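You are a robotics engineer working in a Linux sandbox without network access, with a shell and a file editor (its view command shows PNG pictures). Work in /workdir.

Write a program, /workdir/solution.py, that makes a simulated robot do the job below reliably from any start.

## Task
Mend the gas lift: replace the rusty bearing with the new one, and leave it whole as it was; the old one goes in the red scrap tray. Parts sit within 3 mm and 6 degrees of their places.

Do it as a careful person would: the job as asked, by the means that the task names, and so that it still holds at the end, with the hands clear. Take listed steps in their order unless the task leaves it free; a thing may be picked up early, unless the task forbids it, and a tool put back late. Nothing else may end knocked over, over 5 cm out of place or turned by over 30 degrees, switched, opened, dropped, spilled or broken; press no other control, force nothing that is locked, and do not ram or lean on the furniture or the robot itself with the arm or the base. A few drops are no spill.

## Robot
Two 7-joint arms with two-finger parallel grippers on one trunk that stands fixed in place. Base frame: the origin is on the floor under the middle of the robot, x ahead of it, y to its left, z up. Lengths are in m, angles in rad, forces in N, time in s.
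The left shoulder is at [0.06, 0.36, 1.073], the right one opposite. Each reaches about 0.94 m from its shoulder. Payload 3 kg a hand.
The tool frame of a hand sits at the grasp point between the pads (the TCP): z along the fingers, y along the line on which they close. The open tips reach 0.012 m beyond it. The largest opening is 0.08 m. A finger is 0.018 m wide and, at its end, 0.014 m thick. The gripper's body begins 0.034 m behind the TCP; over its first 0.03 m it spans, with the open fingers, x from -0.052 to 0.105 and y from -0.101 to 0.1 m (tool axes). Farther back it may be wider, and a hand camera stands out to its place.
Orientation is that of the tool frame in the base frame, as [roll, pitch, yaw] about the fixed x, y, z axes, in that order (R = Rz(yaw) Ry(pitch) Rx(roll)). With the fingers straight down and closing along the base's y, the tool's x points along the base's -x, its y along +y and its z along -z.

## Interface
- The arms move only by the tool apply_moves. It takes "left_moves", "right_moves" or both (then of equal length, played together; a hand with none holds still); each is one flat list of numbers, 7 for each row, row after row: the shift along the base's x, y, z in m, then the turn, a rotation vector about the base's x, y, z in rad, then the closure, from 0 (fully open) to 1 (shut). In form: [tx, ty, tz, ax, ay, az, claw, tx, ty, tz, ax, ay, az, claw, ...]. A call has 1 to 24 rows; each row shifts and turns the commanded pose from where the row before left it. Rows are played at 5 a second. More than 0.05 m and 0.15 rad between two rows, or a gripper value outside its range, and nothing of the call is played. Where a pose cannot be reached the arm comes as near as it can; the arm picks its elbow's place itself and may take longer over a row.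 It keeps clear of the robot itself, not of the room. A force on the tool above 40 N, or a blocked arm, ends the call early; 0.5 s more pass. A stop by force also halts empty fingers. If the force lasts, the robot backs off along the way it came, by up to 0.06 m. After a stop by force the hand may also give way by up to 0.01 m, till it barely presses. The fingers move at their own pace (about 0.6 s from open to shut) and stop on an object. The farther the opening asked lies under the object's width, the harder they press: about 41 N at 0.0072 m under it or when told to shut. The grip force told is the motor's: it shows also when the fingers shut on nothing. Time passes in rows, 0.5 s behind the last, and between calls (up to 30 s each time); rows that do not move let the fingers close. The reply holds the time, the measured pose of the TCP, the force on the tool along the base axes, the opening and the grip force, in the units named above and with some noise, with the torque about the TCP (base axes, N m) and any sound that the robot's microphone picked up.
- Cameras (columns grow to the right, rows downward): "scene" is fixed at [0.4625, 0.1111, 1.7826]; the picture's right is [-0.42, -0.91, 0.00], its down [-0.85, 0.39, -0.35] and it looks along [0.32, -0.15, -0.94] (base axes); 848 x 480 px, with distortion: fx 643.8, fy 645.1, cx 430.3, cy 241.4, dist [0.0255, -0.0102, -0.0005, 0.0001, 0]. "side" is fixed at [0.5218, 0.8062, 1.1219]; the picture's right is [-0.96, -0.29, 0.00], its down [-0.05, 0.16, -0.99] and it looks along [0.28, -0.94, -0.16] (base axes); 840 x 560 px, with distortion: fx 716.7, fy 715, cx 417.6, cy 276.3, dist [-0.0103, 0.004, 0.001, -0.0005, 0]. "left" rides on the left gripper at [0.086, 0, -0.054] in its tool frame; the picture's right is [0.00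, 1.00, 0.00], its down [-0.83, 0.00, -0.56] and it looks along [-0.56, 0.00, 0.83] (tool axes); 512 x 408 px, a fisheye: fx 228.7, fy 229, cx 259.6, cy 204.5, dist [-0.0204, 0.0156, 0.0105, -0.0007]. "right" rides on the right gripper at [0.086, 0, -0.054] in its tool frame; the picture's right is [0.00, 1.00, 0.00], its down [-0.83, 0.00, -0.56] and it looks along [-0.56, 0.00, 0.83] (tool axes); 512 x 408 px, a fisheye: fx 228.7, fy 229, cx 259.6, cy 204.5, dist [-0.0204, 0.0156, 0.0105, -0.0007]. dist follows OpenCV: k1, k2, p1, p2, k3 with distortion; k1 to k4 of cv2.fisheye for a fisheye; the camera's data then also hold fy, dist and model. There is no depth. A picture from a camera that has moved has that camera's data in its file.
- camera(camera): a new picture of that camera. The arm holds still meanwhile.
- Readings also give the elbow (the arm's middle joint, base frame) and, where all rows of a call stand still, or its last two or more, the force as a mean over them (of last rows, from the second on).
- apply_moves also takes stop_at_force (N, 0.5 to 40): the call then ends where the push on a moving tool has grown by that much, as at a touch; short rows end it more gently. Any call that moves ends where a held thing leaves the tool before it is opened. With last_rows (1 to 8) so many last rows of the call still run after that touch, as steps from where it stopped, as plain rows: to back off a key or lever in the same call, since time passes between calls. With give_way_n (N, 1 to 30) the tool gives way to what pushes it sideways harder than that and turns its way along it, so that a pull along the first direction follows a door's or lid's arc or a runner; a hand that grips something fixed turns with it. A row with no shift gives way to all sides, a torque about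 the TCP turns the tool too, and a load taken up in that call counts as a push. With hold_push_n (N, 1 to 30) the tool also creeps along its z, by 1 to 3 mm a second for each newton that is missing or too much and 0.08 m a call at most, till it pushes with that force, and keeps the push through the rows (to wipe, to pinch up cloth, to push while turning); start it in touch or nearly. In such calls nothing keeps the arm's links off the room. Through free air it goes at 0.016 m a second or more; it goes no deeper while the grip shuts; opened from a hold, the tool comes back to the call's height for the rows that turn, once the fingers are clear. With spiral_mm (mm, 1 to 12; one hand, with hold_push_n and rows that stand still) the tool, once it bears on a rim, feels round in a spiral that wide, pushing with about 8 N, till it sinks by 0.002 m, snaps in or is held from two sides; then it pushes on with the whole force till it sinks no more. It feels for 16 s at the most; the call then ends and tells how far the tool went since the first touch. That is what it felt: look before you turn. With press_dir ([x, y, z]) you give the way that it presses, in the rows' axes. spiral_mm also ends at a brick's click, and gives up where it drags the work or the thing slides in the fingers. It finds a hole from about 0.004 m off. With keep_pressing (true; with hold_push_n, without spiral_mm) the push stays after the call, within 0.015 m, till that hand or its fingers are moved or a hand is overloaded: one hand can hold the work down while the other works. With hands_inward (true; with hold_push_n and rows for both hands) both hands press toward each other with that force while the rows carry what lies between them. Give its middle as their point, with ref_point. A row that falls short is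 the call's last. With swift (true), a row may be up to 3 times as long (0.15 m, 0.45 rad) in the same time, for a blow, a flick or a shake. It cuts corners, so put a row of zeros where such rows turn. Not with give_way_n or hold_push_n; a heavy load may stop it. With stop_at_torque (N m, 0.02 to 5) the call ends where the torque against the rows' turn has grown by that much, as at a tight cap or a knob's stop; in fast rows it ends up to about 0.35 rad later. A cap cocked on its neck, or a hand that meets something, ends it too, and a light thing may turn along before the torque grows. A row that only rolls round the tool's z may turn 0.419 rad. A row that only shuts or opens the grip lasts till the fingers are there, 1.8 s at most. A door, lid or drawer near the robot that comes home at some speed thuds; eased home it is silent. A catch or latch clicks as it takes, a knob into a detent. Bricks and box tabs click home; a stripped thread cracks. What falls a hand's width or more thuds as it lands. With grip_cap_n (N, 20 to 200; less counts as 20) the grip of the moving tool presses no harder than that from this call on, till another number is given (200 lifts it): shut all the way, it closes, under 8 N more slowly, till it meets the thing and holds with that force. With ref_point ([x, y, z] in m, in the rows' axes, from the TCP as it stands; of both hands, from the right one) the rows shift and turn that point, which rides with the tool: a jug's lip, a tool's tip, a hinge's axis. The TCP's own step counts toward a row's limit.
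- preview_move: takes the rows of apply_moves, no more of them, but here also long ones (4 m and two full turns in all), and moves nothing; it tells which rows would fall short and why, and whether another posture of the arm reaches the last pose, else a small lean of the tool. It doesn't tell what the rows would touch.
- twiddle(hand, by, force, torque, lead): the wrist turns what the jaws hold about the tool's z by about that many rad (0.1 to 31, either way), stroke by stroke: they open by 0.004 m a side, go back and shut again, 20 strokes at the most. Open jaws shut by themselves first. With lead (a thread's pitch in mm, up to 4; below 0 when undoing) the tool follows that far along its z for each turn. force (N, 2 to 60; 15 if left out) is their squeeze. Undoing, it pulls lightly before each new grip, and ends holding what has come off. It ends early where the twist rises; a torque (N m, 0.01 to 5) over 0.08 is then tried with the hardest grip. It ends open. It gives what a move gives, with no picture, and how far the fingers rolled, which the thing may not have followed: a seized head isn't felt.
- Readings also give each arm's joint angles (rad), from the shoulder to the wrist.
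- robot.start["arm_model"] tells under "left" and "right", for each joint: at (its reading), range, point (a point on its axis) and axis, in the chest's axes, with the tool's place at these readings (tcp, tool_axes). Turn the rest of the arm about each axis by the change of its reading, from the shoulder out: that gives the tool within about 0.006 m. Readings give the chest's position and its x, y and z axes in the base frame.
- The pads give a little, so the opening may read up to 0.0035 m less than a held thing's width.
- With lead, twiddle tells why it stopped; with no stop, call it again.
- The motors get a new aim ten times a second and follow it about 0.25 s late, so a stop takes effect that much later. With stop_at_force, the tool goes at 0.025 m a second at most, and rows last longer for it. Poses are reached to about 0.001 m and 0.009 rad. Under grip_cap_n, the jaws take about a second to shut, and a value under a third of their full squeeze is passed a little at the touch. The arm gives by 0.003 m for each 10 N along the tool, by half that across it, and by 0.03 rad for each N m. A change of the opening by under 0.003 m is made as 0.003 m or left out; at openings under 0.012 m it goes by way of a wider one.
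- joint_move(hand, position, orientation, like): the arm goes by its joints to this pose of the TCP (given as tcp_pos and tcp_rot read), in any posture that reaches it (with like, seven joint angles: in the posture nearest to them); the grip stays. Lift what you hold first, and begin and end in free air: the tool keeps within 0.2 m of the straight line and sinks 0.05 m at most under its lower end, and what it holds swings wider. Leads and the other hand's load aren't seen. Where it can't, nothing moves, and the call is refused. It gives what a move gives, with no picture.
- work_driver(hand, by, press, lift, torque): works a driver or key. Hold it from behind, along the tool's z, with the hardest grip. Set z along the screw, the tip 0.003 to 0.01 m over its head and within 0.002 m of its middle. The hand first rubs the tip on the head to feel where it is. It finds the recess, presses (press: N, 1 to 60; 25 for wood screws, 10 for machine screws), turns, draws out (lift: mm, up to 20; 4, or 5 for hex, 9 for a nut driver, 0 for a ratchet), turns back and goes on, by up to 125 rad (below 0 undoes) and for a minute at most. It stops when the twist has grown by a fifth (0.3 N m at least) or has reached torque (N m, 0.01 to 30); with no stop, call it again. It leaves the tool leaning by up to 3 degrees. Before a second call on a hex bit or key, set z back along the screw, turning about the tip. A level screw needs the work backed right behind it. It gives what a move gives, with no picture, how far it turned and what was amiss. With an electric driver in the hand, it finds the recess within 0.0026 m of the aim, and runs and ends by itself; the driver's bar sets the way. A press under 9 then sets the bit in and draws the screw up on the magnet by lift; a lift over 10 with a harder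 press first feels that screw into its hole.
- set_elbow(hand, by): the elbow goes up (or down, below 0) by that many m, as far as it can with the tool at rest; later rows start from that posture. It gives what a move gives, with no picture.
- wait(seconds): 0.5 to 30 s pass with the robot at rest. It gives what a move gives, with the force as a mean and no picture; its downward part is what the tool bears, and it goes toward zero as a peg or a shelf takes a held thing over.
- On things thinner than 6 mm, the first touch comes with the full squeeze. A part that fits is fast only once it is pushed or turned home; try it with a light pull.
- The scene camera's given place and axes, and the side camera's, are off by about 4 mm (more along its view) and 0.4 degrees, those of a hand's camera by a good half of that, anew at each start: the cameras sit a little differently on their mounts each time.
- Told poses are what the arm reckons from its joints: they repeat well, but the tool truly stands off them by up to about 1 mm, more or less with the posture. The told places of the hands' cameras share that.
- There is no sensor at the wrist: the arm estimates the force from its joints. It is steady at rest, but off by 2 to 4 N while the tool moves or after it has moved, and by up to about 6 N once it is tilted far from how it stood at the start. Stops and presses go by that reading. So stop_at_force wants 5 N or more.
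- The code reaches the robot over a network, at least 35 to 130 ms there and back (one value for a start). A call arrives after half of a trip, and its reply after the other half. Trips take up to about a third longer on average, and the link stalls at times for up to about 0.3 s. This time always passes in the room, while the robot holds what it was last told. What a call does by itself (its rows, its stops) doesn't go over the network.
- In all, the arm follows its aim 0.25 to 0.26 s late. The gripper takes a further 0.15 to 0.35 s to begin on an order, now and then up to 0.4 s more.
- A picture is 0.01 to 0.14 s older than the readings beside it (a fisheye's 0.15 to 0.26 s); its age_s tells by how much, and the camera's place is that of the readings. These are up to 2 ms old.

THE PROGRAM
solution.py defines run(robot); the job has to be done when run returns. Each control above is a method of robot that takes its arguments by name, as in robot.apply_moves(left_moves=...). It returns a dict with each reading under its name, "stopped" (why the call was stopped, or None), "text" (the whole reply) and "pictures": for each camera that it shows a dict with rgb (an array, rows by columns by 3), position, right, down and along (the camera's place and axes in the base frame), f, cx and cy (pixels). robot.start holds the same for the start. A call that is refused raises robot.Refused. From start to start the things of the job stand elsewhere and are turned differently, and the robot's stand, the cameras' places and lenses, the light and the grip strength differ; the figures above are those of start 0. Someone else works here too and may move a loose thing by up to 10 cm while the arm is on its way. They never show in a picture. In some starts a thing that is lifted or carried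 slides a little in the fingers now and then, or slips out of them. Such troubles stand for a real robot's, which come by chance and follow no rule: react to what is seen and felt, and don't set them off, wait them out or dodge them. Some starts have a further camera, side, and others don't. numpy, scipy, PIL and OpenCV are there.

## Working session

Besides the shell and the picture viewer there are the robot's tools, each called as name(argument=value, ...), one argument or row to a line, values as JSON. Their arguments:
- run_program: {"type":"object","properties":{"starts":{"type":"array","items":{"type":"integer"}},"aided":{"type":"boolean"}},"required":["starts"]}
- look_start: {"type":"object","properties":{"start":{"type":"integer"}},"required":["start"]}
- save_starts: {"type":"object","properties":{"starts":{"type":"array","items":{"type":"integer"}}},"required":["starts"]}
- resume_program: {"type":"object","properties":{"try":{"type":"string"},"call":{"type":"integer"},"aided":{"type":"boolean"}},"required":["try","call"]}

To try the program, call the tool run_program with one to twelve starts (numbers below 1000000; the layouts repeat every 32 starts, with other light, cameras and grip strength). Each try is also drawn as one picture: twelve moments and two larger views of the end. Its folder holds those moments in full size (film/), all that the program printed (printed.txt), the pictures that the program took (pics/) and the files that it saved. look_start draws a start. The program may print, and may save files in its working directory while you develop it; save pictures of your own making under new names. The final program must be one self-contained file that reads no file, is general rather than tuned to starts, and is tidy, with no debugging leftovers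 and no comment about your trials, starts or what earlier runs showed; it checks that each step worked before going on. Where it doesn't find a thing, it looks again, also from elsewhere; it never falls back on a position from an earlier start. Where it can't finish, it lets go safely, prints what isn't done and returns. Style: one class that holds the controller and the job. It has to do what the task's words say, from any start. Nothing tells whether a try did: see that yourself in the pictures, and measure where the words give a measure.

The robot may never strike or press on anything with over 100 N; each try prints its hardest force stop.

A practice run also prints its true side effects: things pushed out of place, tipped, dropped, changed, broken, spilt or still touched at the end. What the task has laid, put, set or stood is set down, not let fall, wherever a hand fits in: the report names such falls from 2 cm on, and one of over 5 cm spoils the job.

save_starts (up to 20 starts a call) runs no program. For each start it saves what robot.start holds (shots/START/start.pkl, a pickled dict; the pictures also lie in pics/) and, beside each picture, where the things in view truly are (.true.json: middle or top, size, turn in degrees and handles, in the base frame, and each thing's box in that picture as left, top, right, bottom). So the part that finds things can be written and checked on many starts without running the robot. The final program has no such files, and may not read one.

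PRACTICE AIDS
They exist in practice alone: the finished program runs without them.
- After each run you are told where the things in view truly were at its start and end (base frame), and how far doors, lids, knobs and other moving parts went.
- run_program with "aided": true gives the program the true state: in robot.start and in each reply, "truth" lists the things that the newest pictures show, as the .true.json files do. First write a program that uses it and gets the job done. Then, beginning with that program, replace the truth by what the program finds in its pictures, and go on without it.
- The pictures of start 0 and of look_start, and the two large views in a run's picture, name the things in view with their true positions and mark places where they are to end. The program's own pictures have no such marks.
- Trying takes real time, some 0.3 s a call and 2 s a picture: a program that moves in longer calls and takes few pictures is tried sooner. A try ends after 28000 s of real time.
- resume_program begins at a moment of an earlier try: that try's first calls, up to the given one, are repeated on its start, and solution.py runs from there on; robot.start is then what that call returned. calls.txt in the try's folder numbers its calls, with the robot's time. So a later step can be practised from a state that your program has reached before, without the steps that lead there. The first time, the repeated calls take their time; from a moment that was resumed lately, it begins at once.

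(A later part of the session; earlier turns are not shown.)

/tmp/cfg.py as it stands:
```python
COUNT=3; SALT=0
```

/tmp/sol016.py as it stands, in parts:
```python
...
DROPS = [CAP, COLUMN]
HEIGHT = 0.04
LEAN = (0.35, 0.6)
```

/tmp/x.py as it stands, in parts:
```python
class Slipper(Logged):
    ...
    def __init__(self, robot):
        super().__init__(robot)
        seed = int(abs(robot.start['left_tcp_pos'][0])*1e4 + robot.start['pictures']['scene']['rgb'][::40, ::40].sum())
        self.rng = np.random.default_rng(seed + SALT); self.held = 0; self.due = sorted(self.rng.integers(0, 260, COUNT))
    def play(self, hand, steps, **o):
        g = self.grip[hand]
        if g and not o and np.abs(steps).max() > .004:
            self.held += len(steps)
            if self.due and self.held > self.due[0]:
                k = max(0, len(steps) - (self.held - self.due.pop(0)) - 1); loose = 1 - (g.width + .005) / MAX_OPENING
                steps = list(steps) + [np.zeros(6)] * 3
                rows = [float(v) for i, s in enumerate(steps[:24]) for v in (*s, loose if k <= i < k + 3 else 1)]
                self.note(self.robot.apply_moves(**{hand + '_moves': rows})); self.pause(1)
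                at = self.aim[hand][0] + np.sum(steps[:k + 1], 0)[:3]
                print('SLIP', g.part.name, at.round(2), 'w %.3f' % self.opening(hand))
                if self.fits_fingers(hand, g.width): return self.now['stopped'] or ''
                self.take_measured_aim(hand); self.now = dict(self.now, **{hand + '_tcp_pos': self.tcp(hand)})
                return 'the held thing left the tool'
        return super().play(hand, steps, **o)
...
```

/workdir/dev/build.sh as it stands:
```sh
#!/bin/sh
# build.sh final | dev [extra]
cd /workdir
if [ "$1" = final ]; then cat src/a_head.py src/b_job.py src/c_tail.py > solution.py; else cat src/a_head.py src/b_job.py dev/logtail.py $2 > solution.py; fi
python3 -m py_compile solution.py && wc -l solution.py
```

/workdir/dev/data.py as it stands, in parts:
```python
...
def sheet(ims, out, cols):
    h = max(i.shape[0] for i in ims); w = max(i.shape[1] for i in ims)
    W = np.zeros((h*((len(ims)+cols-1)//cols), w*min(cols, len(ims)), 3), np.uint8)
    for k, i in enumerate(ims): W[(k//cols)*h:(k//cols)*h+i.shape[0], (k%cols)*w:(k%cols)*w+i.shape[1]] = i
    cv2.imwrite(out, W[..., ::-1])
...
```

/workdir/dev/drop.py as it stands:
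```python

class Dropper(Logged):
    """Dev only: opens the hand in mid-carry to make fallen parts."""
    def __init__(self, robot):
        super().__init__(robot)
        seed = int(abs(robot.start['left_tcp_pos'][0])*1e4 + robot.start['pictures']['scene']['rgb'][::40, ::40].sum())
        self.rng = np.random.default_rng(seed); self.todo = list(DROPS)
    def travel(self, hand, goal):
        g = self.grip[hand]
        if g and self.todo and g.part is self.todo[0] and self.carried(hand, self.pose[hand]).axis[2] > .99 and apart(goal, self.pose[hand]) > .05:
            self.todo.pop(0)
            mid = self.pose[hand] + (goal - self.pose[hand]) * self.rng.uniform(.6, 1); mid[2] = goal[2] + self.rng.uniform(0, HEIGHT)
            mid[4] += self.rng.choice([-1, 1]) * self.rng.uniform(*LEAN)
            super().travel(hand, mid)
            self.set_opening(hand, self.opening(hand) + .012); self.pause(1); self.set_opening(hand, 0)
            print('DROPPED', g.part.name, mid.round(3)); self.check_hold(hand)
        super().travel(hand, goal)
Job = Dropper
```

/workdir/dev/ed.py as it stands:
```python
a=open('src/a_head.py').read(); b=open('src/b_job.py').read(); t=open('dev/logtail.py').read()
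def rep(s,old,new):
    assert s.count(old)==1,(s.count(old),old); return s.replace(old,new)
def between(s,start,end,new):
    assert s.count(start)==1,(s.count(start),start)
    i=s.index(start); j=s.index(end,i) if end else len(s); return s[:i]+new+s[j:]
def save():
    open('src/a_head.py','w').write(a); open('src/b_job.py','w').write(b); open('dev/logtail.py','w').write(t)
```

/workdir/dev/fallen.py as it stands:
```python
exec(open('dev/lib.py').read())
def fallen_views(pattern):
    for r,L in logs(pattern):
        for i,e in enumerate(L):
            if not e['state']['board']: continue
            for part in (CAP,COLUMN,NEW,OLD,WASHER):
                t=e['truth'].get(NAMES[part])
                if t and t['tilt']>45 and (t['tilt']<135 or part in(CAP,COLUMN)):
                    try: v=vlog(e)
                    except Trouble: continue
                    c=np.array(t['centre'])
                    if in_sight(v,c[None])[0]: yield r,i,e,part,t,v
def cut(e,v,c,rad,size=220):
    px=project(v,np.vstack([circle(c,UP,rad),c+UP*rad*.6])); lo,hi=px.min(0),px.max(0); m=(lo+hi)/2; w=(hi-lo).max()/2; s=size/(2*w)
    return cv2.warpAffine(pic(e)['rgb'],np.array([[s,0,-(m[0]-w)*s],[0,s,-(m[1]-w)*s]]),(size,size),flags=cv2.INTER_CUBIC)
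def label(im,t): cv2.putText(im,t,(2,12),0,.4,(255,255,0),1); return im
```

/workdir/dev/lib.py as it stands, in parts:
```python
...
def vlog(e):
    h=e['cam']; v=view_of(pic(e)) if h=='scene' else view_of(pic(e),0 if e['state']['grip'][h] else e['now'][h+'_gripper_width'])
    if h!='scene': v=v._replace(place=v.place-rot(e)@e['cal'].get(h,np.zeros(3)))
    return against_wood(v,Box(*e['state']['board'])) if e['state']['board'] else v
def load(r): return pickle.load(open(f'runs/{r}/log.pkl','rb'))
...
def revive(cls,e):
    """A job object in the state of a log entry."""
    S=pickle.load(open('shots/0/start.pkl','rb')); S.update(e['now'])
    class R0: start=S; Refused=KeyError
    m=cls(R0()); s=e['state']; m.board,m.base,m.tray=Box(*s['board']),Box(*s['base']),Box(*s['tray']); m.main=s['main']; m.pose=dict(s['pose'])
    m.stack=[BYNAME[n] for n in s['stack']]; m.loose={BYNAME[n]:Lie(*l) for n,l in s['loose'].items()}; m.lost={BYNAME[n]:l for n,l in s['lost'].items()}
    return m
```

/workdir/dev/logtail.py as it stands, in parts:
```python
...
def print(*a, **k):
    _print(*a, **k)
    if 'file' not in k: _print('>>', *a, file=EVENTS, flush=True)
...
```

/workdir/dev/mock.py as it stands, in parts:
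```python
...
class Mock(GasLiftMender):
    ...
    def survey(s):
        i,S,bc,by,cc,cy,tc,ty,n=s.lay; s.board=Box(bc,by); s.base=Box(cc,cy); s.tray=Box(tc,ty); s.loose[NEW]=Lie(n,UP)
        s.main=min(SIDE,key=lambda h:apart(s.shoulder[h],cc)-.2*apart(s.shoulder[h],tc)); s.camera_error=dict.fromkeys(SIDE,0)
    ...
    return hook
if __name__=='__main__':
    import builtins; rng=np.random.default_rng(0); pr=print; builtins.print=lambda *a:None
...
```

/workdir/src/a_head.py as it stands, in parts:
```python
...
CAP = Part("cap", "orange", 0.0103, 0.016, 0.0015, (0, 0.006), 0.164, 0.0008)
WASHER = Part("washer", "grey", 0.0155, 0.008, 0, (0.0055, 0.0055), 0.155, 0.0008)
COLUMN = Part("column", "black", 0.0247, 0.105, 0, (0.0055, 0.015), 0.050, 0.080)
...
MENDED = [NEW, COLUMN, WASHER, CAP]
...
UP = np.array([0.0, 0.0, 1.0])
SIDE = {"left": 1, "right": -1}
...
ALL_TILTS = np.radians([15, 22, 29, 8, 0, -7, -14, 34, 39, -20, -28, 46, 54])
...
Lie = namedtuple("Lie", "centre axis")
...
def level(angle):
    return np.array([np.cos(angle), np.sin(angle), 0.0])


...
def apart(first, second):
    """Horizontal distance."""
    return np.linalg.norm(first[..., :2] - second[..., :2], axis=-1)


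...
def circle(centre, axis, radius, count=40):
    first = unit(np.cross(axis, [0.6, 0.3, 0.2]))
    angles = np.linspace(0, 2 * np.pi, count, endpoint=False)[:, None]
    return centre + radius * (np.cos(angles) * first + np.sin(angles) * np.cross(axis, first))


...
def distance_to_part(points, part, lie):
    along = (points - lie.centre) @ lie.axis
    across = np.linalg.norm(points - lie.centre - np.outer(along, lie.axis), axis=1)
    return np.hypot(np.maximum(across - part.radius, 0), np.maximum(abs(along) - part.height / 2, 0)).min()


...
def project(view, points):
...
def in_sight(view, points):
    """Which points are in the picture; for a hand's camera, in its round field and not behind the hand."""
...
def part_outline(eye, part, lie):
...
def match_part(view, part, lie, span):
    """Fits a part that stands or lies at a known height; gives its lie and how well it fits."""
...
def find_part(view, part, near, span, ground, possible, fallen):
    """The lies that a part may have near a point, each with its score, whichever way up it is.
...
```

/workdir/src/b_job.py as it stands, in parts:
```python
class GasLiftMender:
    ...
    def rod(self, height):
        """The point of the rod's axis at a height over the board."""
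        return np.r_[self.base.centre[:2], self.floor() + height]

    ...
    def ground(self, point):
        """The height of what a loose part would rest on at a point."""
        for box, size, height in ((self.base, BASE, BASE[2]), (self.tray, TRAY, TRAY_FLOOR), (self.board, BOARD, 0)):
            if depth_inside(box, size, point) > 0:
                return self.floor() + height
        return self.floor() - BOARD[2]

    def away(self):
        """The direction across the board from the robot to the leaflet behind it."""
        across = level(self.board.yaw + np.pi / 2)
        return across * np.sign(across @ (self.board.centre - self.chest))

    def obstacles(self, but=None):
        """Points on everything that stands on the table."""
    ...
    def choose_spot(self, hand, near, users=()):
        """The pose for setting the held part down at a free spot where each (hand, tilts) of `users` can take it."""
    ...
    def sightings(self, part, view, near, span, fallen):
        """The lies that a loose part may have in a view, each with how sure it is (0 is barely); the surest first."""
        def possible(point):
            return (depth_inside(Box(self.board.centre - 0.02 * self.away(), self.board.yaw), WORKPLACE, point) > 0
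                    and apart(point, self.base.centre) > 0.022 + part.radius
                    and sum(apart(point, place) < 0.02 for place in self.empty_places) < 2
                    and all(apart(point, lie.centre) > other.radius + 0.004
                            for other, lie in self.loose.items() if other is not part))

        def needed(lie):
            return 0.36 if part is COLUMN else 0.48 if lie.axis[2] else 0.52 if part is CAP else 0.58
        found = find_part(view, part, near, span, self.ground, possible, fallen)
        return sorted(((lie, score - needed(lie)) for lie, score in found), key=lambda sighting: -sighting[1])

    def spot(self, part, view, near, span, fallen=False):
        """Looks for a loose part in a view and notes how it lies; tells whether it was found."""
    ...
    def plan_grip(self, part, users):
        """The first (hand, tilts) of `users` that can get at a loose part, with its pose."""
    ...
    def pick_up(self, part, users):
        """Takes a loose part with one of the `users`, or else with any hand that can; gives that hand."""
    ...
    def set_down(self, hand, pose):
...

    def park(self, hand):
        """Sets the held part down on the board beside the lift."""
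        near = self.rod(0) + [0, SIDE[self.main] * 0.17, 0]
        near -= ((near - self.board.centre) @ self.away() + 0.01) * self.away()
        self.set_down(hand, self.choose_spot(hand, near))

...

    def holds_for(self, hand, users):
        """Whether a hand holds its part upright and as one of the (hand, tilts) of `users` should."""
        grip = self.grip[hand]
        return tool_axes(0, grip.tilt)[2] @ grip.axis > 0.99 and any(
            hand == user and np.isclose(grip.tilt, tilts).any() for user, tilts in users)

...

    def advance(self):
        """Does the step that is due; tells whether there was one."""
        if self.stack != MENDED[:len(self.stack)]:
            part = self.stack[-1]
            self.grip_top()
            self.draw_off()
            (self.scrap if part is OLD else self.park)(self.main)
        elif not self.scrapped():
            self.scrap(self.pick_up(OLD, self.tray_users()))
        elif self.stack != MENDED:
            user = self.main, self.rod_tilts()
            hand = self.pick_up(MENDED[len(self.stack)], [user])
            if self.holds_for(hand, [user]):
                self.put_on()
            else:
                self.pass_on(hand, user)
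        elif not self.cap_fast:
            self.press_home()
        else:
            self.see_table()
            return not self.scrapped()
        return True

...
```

```bash
cd /workdir && grep -h "spot\|SLIP\|preview\|joint" runs/027_start2/events.txt runs/027_start3/events.txt | grep -v "0.03 True" | cut -c1-150; sed -i 's/self.due = sorted(self.rng.integers(0, 260, COUNT))/self.due = sorted(self.rng.integers(0, 200, COUNT))/; s/if g and not o and np.abs(steps).max() > .004:/if g and not o and np.abs(steps).max() > .004 and g.part in PARTS and (np.abs(np.array(steps)[:, :2]).max() > .004 or apart(self.tcp(hand), self.base.centre) > .02 or ONROD):/' dev/slip.py; echo "COUNT=3; SALT=1; PARTS=[CAP, COLUMN]; ONROD=False" > /tmp/cfg.py; sed 's/integers(0, 200/integers(0, 75/' dev/slip.py | cat - /tmp/cfg.py > /tmp/x.py; dev/build.sh dev /tmp/x.py
```

```text
  [8 t=16] spot new bearing 0.3 True [0.33, 0.03, 0.0] [ 0.6779 -0.1103  0.7491] [0. 0. 1.] err [-5.1 -8.3 -5.9] tilt 0
>> SLIP washer [0.73 0.11 0.96] w 0.000
  [69 t=88] spot washer 0.1 True [0.27, -0.11, -0.16] [0.727  0.1195 0.7521] [0. 0. 1.] err [ 1.   0.5 -0.9] tilt 0
>> SLIP new bearing [ 0.68 -0.1   0.93] w 0.000
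  [165 t=217] spot new bearing 0.1 True [0.29, -0.26, -0.28] [ 0.6806 -0.1035  0.7541] [0. 0. 1.] err [ 0.6  0.5 -0.9] tilt 0
  [174 t=230] spot column 0.1 False [-0.18, -0.19, -0.21]
  [189 t=254] spot column 0.1 True [0.32, -0.16, -0.2] [0.665  0.2295 0.8006] [0. 0. 1.] err [ 1.   0.5 -0.4] tilt 0
>> SLIP new bearing [0.75 0.01 0.95] w 0.000
  [235 t=314] spot new bearing 0.1 False [-0.4, -0.4, -0.4]
  [242 t=324] spot new bearing 0.1 True [0.44, -0.11, -0.13] [ 0.5816 -0.1407  0.7451] [0. 0. 1.] err [ -98.4  -36.7 -199.9] tilt 0
  [251 t=336] spot column 0.1 False [-0.2, -0.22, -0.27]
  [266 t=360] spot column 0.1 True [0.3, -0.16, -0.19] [0.6651 0.2293 0.8006] [0. 0. 1.] err [ 1.1  0.3 -0.4] tilt 0
  [323 t=446] joints [0.133, 0.588, 0.063, 1.817, -0.007, 0.853, -2.88]
  [347 t=474] spot cap 0.03 False []
  [347 t=474] spot cap 0.13 True [0.34, -0.15, -0.28] [0.716  0.1375 0.7561] [0. 0. 1.] err [ 1.   0.5 -0.9] tilt 0
  [8 t=16] spot new bearing 0.3 True [0.28, -0.08, -0.09] [ 0.7159 -0.0449  0.7512] [0. 0. 1.] err [ 0.9  3.1 -3.8] tilt 0
>> SLIP column [0.81 0.25 1.03] w 0.000
  [83 t=117] spot column 0.1 True [0.24, -0.11, -0.12] [0.8167 0.2672 0.8016] [0. 0. 1.] err [0.7 0.2 0.6] tilt 0
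>> SLIP washer [0.71 0.32 0.82] w 0.000
  [206 t=291] spot washer 0.1 True [0.43, -0.07, -0.1] [0.7051 0.3233 0.7531] [0. 0. 1.] err [ 0.1 -0.7  0.1] tilt 0
1468 solution.py
```

run_program(
  starts=[1037,1038,1039,1040,1041,1042],
  aided=true,
)

```text
start 1037: the program ran to its end; ended at 422 s after 300 calls; force stops 0; side effects: none; picture: runs/028_start1037/film.png
truly, at the start (base frame, m): clamped gas cylinder middle [0.826, 0.138, 0.834], turned -117.0 degrees; new bearing middle [0.721, 0.016, 0.755], turned -180.0 degrees; lift column middle [0.826, 0.138, 0.851], turned -117.0 degrees; nylon washer middle [0.826, 0.138, 0.908], turned -117.0 degrees; retaining cap middle [0.826, 0.138, 0.921], turned -117.0 degrees; red scrap tray top [0.739, -0.108, 0.753], turned 179.0 degrees
truly, at the end (base frame, m): clamped gas cylinder middle [0.826, 0.138, 0.834], turned -117.0 degrees; new bearing middle [0.826, 0.139, 0.893], turned -158.0 degrees; lift column middle [0.826, 0.139, 0.851], turned -118.0 degrees; nylon washer middle [0.826, 0.139, 0.908], turned -117.0 degrees; retaining cap middle [0.81, 0.197, 0.778], turned -113.0 degrees; rusty bearing middle [0.741, -0.102, 0.759], turned -136.0 degrees; red scrap tray top [0.74, -0.105, 0.753], turned 179.0 degrees
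SLIP cap [0.82 0.17 0.97] w 0.000
Trying again: the held thing left the tool
Trying again: stopped in row 4 (left hand): the held thing left the tool; the commanded pose is now the measured one
Trying again: no hand can get at the cap
Trying again: no hand can get at the cap
Giving up: the cap is not to be found within reach. Not done: putting the cap on, pressing the cap home.
END 422.1 cpu 10

start 1038: the program ran to its end; ended at 577 s after 422 calls; force stops 0; side effects: none; picture: runs/028_start1038/film.png
truly, at the start (base frame, m): clamped gas cylinder middle [0.704, -0.011, 0.834], turned -62.0 degrees; new bearing middle [0.659, -0.165, 0.755], turned -177.0 degrees; lift column middle [0.704, -0.011, 0.851], turned -62.0 degrees; nylon washer middle [0.704, -0.011, 0.908], turned -62.0 degrees; retaining cap middle [0.704, -0.011, 0.921], turned -62.0 degrees; red scrap tray top [0.735, -0.217, 0.753], turned -92.0 degrees; scrap tray middle [0.735, -0.217, 0.76], turned -92.0 degrees; gas lift parts board middle [0.719, -0.001, 0.744], turned -92.0 degrees
truly, at the end (base frame, m): clamped gas cylinder middle [0.705, -0.011, 0.834], turned -62.0 degrees; new bearing middle [0.704, -0.011, 0.893], turned -165.0 degrees; lift column middle [0.705, -0.012, 0.851], turned 171.0 degrees; nylon washer middle [0.705, -0.011, 0.908], turned -48.0 degrees; retaining cap middle [0.705, -0.011, 0.921], turned -87.0 degrees; rusty bearing middle [0.735, -0.216, 0.759], turned -62.0 degrees; red scrap tray top [0.736, -0.217, 0.753], turned -92.0 degrees
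SLIP column [0.72 0.14 1.04] w 0.000
Trying again: the held thing left the tool
Trying again: stopped in row 2 (left hand): the held thing left the tool; the commanded pose is now the measured one
SLIP column [0.66 0.13 0.86] w 0.000
Trying again: the held thing left the tool
Trying again: the column is not where it was
SLIP column [0.66 0.18 0.89] w 0.000
Trying again: the held thing left the tool
Trying again: the column is not where it was
The gas lift is mended, and the rusty bearing is in the tray.
END 576.5 cpu 13

start 1039: the program ran to its end; ended at 674 s after 475 calls; force stops 0; side effects: none; picture: runs/028_start1039/film.png
truly, at the start (base frame, m): clamped gas cylinder middle [0.738, 0.072, 0.834], turned -107.0 degrees; new bearing middle [0.662, -0.047, 0.755], turned -89.0 degrees; lift column middle [0.738, 0.072, 0.851], turned -107.0 degrees; nylon washer middle [0.738, 0.072, 0.908], turned -107.0 degrees; retaining cap middle [0.738, 0.072, 0.921], turned -107.0 degrees; red scrap tray top [0.773, -0.111, 0.753], turned -89.0 degrees; scrap tray middle [0.773, -0.111, 0.76], turned -89.0 degrees
truly, at the end (base frame, m): clamped gas cylinder middle [0.738, 0.072, 0.834], turned -107.0 degrees; new bearing middle [0.738, 0.072, 0.893], turned 45.0 degrees; lift column middle [0.828, 0.251, 0.774], turned -106.0 degrees; nylon washer middle [0.674, 0.246, 0.753], turned -95.0 degrees; retaining cap middle [0.735, 0.244, 0.757], turned -110.0 degrees; rusty bearing middle [0.774, -0.112, 0.759], turned -111.0 degrees; red scrap tray top [0.773, -0.11, 0.753], turned -89.0 degrees
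SLIP column [0.81 0.24 0.9 ] w 0.000
Trying again: the held thing left the tool
SLIP column [0.84 0.22 0.83] w 0.000
Trying again: the held thing left the tool
Trying again: the column is not where it was
SLIP column [0.78 0.25 0.81] w 0.000
Trying again: the held thing left the tool
Trying again: the column is not where it was
Trying again: the column is not where it was
Giving up: the column is not to be found within reach. Not done: putting the column on, putting the washer on, putting the cap on, pressing the cap home.
END 673.9 cpu 22

start 1040: the program ran to its end; ended at 349 s after 249 calls; force stops 0; side effects: none; picture: runs/028_start1040/film.png
truly, at the start (base frame, m): clamped gas cylinder middle [0.794, 0.168, 0.834], turned -100.0 degrees; new bearing middle [0.729, 0.042, 0.755], turned 5.0 degrees; lift column middle [0.794, 0.168, 0.851], turned -100.0 degrees; nylon washer middle [0.794, 0.168, 0.908], turned -100.0 degrees; retaining cap middle [0.794, 0.168, 0.921], turned -100.0 degrees; red scrap tray top [0.693, -0.079, 0.753], turned 31.0 degrees; scrap tray middle [0.693, -0.079, 0.76], turned 31.0 degrees
truly, at the end (base frame, m): clamped gas cylinder middle [0.794, 0.168, 0.834], turned -100.0 degrees; rubber bumper middle [0.794, 0.168, 0.875], turned -99.0 degrees; new bearing middle [0.794, 0.168, 0.893], turned 22.0 degrees; lift column middle [0.802, 0.492, 0.792], turned 51.0 degrees; nylon washer middle [0.686, 0.333, 0.753], turned -86.0 degrees; retaining cap middle [0.746, 0.335, 0.757], turned -87.0 degrees; rusty bearing middle [0.693, -0.077, 0.759], turned -120.0 degrees; red scrap tray top [0.693, -0.079, 0.753], turned 31.0 degrees
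SLIP column [0.76 0.35 1.04] w 0.000
Trying again: the held thing left the tool
Giving up: the column is not to be found within reach. Not done: putting the column on, putting the washer on, putting the cap on, pressing the cap home.
END 349.1 cpu 11

start 1041: the program ran to its end; ended at 364 s after 267 calls; force stops 0; side effects: none; picture: runs/028_start1041/film.png
truly, at the start (base frame, m): clamped gas cylinder middle [0.803, 0.122, 0.834], turned -75.0 degrees; new bearing middle [0.766, 0.009, 0.755], turned 60.0 degrees; lift column middle [0.803, 0.122, 0.851], turned -75.0 degrees; nylon washer middle [0.803, 0.122, 0.908], turned -75.0 degrees; retaining cap middle [0.803, 0.122, 0.921], turned -75.0 degrees; red scrap tray top [0.706, -0.118, 0.753], turned -104.0 degrees
truly, at the end (base frame, m): clamped gas cylinder middle [0.803, 0.122, 0.834], turned -75.0 degrees; new bearing middle [0.803, 0.122, 0.893], turned -19.0 degrees; lift column middle [0.802, 0.122, 0.851], turned -82.0 degrees; nylon washer middle [0.803, 0.122, 0.908], turned -127.0 degrees; retaining cap middle [0.803, 0.122, 0.921], turned -75.0 degrees; rusty bearing middle [0.705, -0.117, 0.759], turned -94.0 degrees; red scrap tray top [0.707, -0.118, 0.753], turned -104.0 degrees
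SLIP column [0.8  0.36 0.98] w 0.000
Trying again: the held thing left the tool
SLIP column [0.8  0.36 0.92] w 0.000
Trying again: the held thing left the tool
The gas lift is mended, and the rusty bearing is in the tray.
END 364.1 cpu 8

start 1042: the program ran to its end; ended at 532 s after 387 calls; force stops 0; side effects: lift clip on the floor; picture: runs/028_start1042/film.png
truly, at the start (base frame, m): clamped gas cylinder middle [0.772, 0.072, 0.834], turned -98.0 degrees; new bearing middle [0.66, -0.145, 0.755], turned 70.0 degrees; lift column middle [0.772, 0.072, 0.851], turned -98.0 degrees; nylon washer middle [0.772, 0.072, 0.908], turned -98.0 degrees; retaining cap middle [0.772, 0.072, 0.921], turned -98.0 degrees; red scrap tray top [0.755, -0.127, 0.753], turned -89.0 degrees; scrap tray middle [0.755, -0.127, 0.76], turned -89.0 degrees
truly, at the end (base frame, m): clamped gas cylinder middle [0.772, 0.072, 0.834], turned -98.0 degrees; new bearing middle [0.772, 0.073, 0.893], turned 87.0 degrees; lift column middle [0.772, 0.072, 0.851], turned -97.0 degrees; nylon washer middle [0.772, 0.073, 0.908], turned -95.0 degrees; retaining cap middle [-1.049, 0.281, 0.01], turned -115.0 degrees; rusty bearing middle [0.754, -0.128, 0.759], turned -101.0 degrees; red scrap tray top [0.756, -0.127, 0.753], turned -89.0 degrees
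SLIP column [0.77 0.21 0.9 ] w 0.000
Trying again: the held thing left the tool
SLIP column [0.78 0.2  0.85] w 0.000
Trying again: the held thing left the tool
Trying again: the fingers did not meet the cap
SLIP cap [0.69 0.15 0.95] w 0.000
Trying again: the held thing left the tool
Giving up: the cap is not to be found within reach. Not done: putting the cap on, pressing the cap home.
END 531.5 cpu 12
```

```bash
cd /workdir && for s in 1037 1038; do grep -B2 "left the tool; the" runs/028_start$s/events.txt | grep -v Trying | cut -c1-120 | head -3; done; grep -B2 "left the tool; the" runs/026_start15/events.txt | grep -v Trying | cut -c1-120 | head -3; grep -B5 -A12 "did not meet" runs/028_start1042/events.txt | grep "cap" | cut -c1-150 | head -7; python3 - <<'E'
exec(open('dev/fallen.py').read()); exec(open('src/b_job.py').read())
ims=[]
for r in ('028_start1039','028_start1038','026_start14'):
  for e in load(r):
    t=e['truth'].get('lift column'); l=e['state']['loose'].get('column')
    if e['tag']=='see_loose' and l is not None and l[1][2]==0 and t['tilt']>45 and np.linalg.norm(e['state']['pose'][e['cam']][:2]-l[0][:2])<.06:
        m=revive(GasLiftMender,e); v=vlog(e); s=m.sightings(COLUMN,v,l[0],.03,True); l2,sc=match_part(v,COLUMN,Lie(*l),.01)
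        im=pic(e)['rgb'].copy(); P,T,S=part_outline(v.place,COLUMN,Lie(*l)); S=S&in_sight(v,P)
        for p in project(v,P[S]): cv2.circle(im,tuple(np.rint(p).astype(int)),2,(0,255,0),-1)
        ims.append(label(cv2.resize(im,(300,239)),'%s %d %s direct %.2f t%d'%(r[-4:],e['n'],[round(float(x[1]),2) for x in s[:1]],sc,np.degrees(e['state']['pose'][e['cam']][4]))))
sheet(ims[:12],'v/a.png',4)
E
```

```text
  [120 t=162] shut left new bearing [0.7218 0.016  0.7638] [-27.  15.]
  [122 t=165] put_on new bearing [-2.5  0.   9.4]
  [124 t=166] left [0.7221 0.0164 0.8952] F [1.4, -0.2, -0.7] []  the held thing left the tool; the commanded pose is no
  [163 t=227] shut left column [0.7642 0.2318 0.7809] [ 61. -14.]
  [165 t=230] set_down left [0.6201 0.09   0.8265] [35. 76.]
  [167 t=232] left [0.7639 0.2314 0.8611] F [0.7, -2.6, -2.0] []  the held thing left the tool; the commanded pose is no
  [80 t=104] lower -0.6 calls 1
  [80 t=104] shut left column [0.7387 0.0712 0.8928] [-23.  15.]
  [82 t=108] left [0.7381 0.0698 0.9499] F [1.5, -0.1, -1.1] []  the held thing left the tool; the commanded pose is now
  [242 t=332] spot cap 0.03 True [0.29, -0.46, -0.48] [0.7113 0.243  0.7571] [0. 0. 1.] err [ 1.3 -0.   0.1] tilt 0
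  [244 t=336] shut left cap [0.7113 0.243  0.7638] [-10.  15.]
>> Trying again: the fingers did not meet the cap
  [262 t=359] spot cap 0.1 True [0.31, 0.18, 0.05] [0.6181 0.2275 0.7571] [0. 0. 1.] err [1.1 0.5 0.1] tilt 0
  [267 t=363] spot cap 0.03 True [0.31, -0.48, -0.48] [0.6178 0.2271 0.7571] [0. 0. 1.] err [0.8 0.1 0.1] tilt 0
  [269 t=367] shut left cap [0.6178 0.2271 0.7638] [-10.  15.]
  [271 t=370] put_on cap [-1.  -0.   6.4]
```

View /workdir/v/a.png

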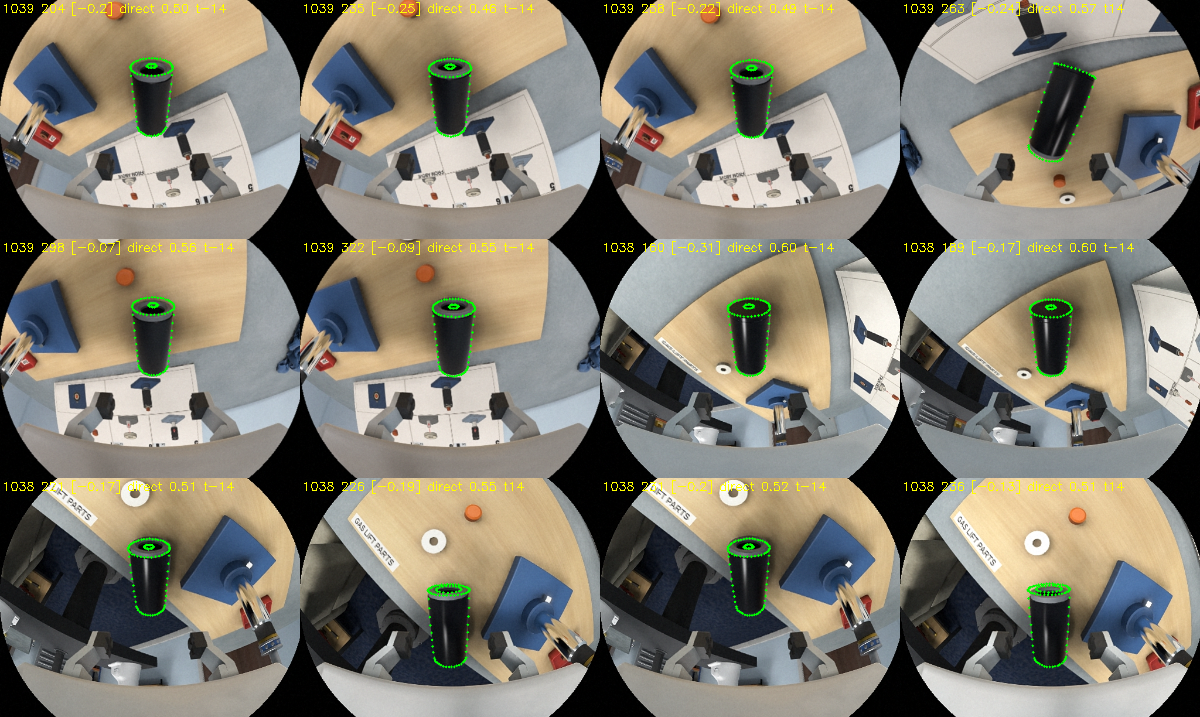

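```bash
cd /workdir && python3 - <<'E'
exec(open('dev/ed.py').read())
b=rep(b,'''        found = find_part(view, part, near, span, self.ground, possible, fallen)
''','''        found = find_part(view, part, near, span, self.ground, possible, fallen)
        if part is COLUMN and part in self.loose and self.loose[part].axis[2] == 0:
            found.append(match_part(view, part, self.loose[part], 0.01))
''')
b=between(b,'    def park(self','    def holds_for(','''    def park(self, hand, users=()):
        """Sets the held part down beside the lift, midway across the board."""
        near = self.rod(0) + [0, SIDE[hand if users else self.main] * 0.16, 0]
        near -= ((near - self.board.centre) @ self.away() + 0.01) * self.away()
        self.set_down(hand, self.choose_spot(hand, near, users))

    def pass_on(self, hand, user):
        """Sets the held part down where a (hand, tilts) can take it."""
        if user[0] == hand:
            self.park(hand, [user])
        else:
            self.set_down(hand, self.choose_spot(hand, self.rod(0) + [-0.05, -SIDE[self.main] * 0.1, 0], [user]))

''')
save()
E
cat > dev/t8.py <<'E'
import sys; sys.argv=['x']; exec(open('dev/mock.py').read().split("if __name__")[0])
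rng=np.random.default_rng(1); R_={}
for lay in LAY[::2]:
  for part,kind in ((CAP,0),(CAP,1),(WASHER,1)):
    m=Mock(lay); m.survey()
    for k in range(3):
        while True:
            c=m.rod(0)+np.r_[rng.normal(0,.06,2),0]; l=Lie(np.r_[c[:2],m.ground(c)+(part.height/2 if kind else part.radius)],UP if kind else level(rng.uniform(0,6.3)))
            if .045<apart(c,m.base.centre)<.13 and distance_to_part((lambda P:P[P[:,2]>m.ground(c)+.002])(m.obstacles(but=part)),part,l)>.002: break
        m.loose[part]=l; r=[]
        for st in (MENDED[:MENDED.index(part)],[]):
            m.stack=st
            try: m.plan_grip(part,[(h,ALL_TILTS) for h in SIDE]); r.append(1)
            except Stuck: r.append(0)
        R_.setdefault((part.name,kind),[]).append(r); del m.loose[part]
for k,v in R_.items(): print(k,np.mean(v,0))
E
python3 dev/t8.py
```

```text
('cap', 0) [0.5    0.6667]
('cap', 1) [0.5833 0.7083]
('washer', 1) [0.4167 0.5625]
```

```bash
cd /workdir && python3 - <<'E'
exec(open('dev/ed.py').read())
b=rep(b,'''        elif self.stack != MENDED:
            user =''','''        elif not self.stack and self.at_the_foot():
            self.park(self.pick_up(self.at_the_foot()[0], []))
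        elif self.stack != MENDED:
            user =''')
b=rep(b,'''    def advance(self):''','''    def at_the_foot(self):
        """Parts that have fallen so close to the lift that they are best fetched while its rod is bare."""
        return [part for part in (WASHER, CAP)
                if part in self.loose and apart(self.loose[part].centre, self.base.centre) < 0.105]

    def advance(self):''')
save()
E
python3 dev/mock.py plain | cut -c1-200
cat >> /tmp/cfg.py <<'E'
exec(DROPSRC); DROPS=[CAP]; HEIGHT=0.04; LEAN=(0.35,0.6)
def run(robot, _run=run):
    global Job
    Job = Dropper if SEEDS(robot) else Slipper
    _run(robot)
E
python3 - <<'E'
d=open('/workdir/dev/drop.py').read(); s=open('/workdir/dev/slip.py').read().replace('integers(0, 200','integers(0, 75')
open('/tmp/x.py','w').write(s+'\nCOUNT=3; SALT=1; PARTS=[CAP, COLUMN]; ONROD=False\n')
open('/tmp/y.py','w').write(d+'\nDROPS=[CAP]; HEIGHT=0.04; LEAN=(0.35,0.6)\n')
E
dev/build.sh dev /tmp/x.py
```

```text
20 None ['rus:l-23/14', 'rus:r24/14', 'new:r-83/0', 'new:l-35/14', 'col:l-11/14', 'was:l-13/14', 'cap:l-12/14'] 1.2
25 None ['rus:l-24/14', 'rus:r26/14', 'new:r12/14', 'new:l-35/14', 'col:l-8/14', 'was:l-15/14', 'cap:l-13/14'] 1.1
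1480 solution.py
```

run_program(
  starts=[1037,1039,1043,1044],
  aided=true,
)

```text
start 1037: the program ran to its end; ended at 280 s after 207 calls; force stops 0; side effects: none; picture: runs/029_start1037/film.png
truly, at the start (base frame, m): clamped gas cylinder middle [0.826, 0.138, 0.834], turned -117.0 degrees; new bearing middle [0.721, 0.016, 0.755], turned -180.0 degrees; lift column middle [0.826, 0.138, 0.851], turned -117.0 degrees; nylon washer middle [0.826, 0.138, 0.908], turned -117.0 degrees; retaining cap middle [0.826, 0.138, 0.921], turned -117.0 degrees; red scrap tray top [0.739, -0.108, 0.753], turned 179.0 degrees
truly, at the end (base frame, m): clamped gas cylinder middle [0.826, 0.138, 0.834], turned -117.0 degrees; new bearing middle [0.826, 0.138, 0.893], turned -168.0 degrees; lift column middle [0.826, 0.138, 0.851], turned -121.0 degrees; nylon washer middle [0.826, 0.138, 0.908], turned -122.0 degrees; retaining cap middle [0.826, 0.138, 0.921], turned -70.0 degrees; rusty bearing middle [0.733, -0.111, 0.759], turned -143.0 degrees; red scrap tray top [0.736, -0.113, 0.753], turned 179.0 degrees
SLIP cap [0.82 0.16 0.97] w 0.000
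Trying again: the held thing left the tool
The gas lift is mended, and the rusty bearing is in the tray.
END 279.7 cpu 4

start 1039: the program ran to its end; ended at 492 s after 353 calls; force stops 0; side effects: none; picture: runs/029_start1039/film.png
truly, at the start (base frame, m): clamped gas cylinder middle [0.738, 0.072, 0.834], turned -107.0 degrees; new bearing middle [0.662, -0.047, 0.755], turned -89.0 degrees; lift column middle [0.738, 0.072, 0.851], turned -107.0 degrees; nylon washer middle [0.738, 0.072, 0.908], turned -107.0 degrees; retaining cap middle [0.738, 0.072, 0.921], turned -107.0 degrees; red scrap tray top [0.773, -0.111, 0.753], turned -89.0 degrees; scrap tray middle [0.773, -0.111, 0.76], turned -89.0 degrees
truly, at the end (base frame, m): clamped gas cylinder middle [0.737, 0.072, 0.834], turned -107.0 degrees; new bearing middle [0.738, 0.072, 0.893], turned -75.0 degrees; lift column middle [0.738, 0.072, 0.851], turned -98.0 degrees; nylon washer middle [0.738, 0.072, 0.908], turned -97.0 degrees; retaining cap middle [0.737, 0.072, 0.921], turned -106.0 degrees; rusty bearing middle [0.773, -0.112, 0.759], turned -110.0 degrees; red scrap tray top [0.773, -0.11, 0.753], turned -89.0 degrees
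SLIP column [0.79 0.28 0.86] w 0.047
Trying again: stopped in row 2 (left hand): the held thing left the tool; the commanded pose is now the measured one
SLIP column [0.78 0.28 0.9 ] w 0.000
Trying again: the held thing left the tool
SLIP column [0.85 0.28 0.8 ] w 0.000
Trying again: the held thing left the tool
The gas lift is mended, and the rusty bearing is in the tray.
END 492.1 cpu 11

start 1043: the program ran to its end; ended at 295 s after 225 calls; force stops 0; side effects: none; picture: runs/029_start1043/film.png
truly, at the start (base frame, m): clamped gas cylinder middle [0.691, 0.077, 0.834], turned -86.0 degrees; new bearing middle [0.722, -0.104, 0.755], turned 12.0 degrees; lift column middle [0.691, 0.077, 0.851], turned -86.0 degrees; nylon washer middle [0.691, 0.077, 0.908], turned -86.0 degrees; retaining cap middle [0.691, 0.077, 0.921], turned -86.0 degrees; red scrap tray top [0.718, -0.21, 0.753], turned 147.0 degrees
truly, at the end (base frame, m): clamped gas cylinder middle [0.691, 0.077, 0.834], turned -86.0 degrees; new bearing middle [0.69, 0.077, 0.893], turned -37.0 degrees; lift column middle [0.691, 0.077, 0.851], turned -85.0 degrees; nylon washer middle [0.691, 0.077, 0.908], turned -87.0 degrees; retaining cap middle [0.691, 0.077, 0.921], turned -90.0 degrees; rusty bearing middle [0.716, -0.211, 0.759], turned -59.0 degrees; red scrap tray top [0.719, -0.21, 0.753], turned 147.0 degrees
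The gas lift is mended, and the rusty bearing is in the tray.
END 295.3 cpu 4

start 1044: the program ran to its end; ended at 530 s after 383 calls; force stops 0; side effects: none; picture: runs/029_start1044/film.png
truly, at the start (base frame, m): clamped gas cylinder middle [0.792, 0.041, 0.834], turned -94.0 degrees; new bearing middle [0.785, -0.07, 0.755], turned -180.0 degrees; lift column middle [0.792, 0.041, 0.851], turned -94.0 degrees; nylon washer middle [0.792, 0.041, 0.908], turned -94.0 degrees; retaining cap middle [0.792, 0.041, 0.921], turned -94.0 degrees; red scrap tray top [0.764, -0.158, 0.753], turned -92.0 degrees
truly, at the end (base frame, m): clamped gas cylinder middle [0.792, 0.041, 0.834], turned -94.0 degrees; new bearing middle [0.792, 0.04, 0.893], turned -95.0 degrees; lift column middle [0.792, 0.041, 0.851], turned 158.0 degrees; nylon washer middle [0.791, 0.041, 0.908], turned -58.0 degrees; retaining cap middle [0.792, 0.041, 0.921], turned -43.0 degrees; rusty bearing middle [0.764, -0.157, 0.759], turned -98.0 degrees; red scrap tray top [0.764, -0.158, 0.753], turned -92.0 degrees
SLIP column [0.79 0.07 1.03] w 0.000
Trying again: the held thing left the tool
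SLIP column [0.79 0.09 0.87] w 0.000
Trying again: the held thing left the tool
Trying again: the left arm would fall short
SLIP column [0.78 0.22 0.85] w 0.047
Trying again: stopped in row 2 (left hand): the held thing left the tool; the commanded pose is now the measured one
The gas lift is mended, and the rusty bearing is in the tray.
END 530.2 cpu 10
```

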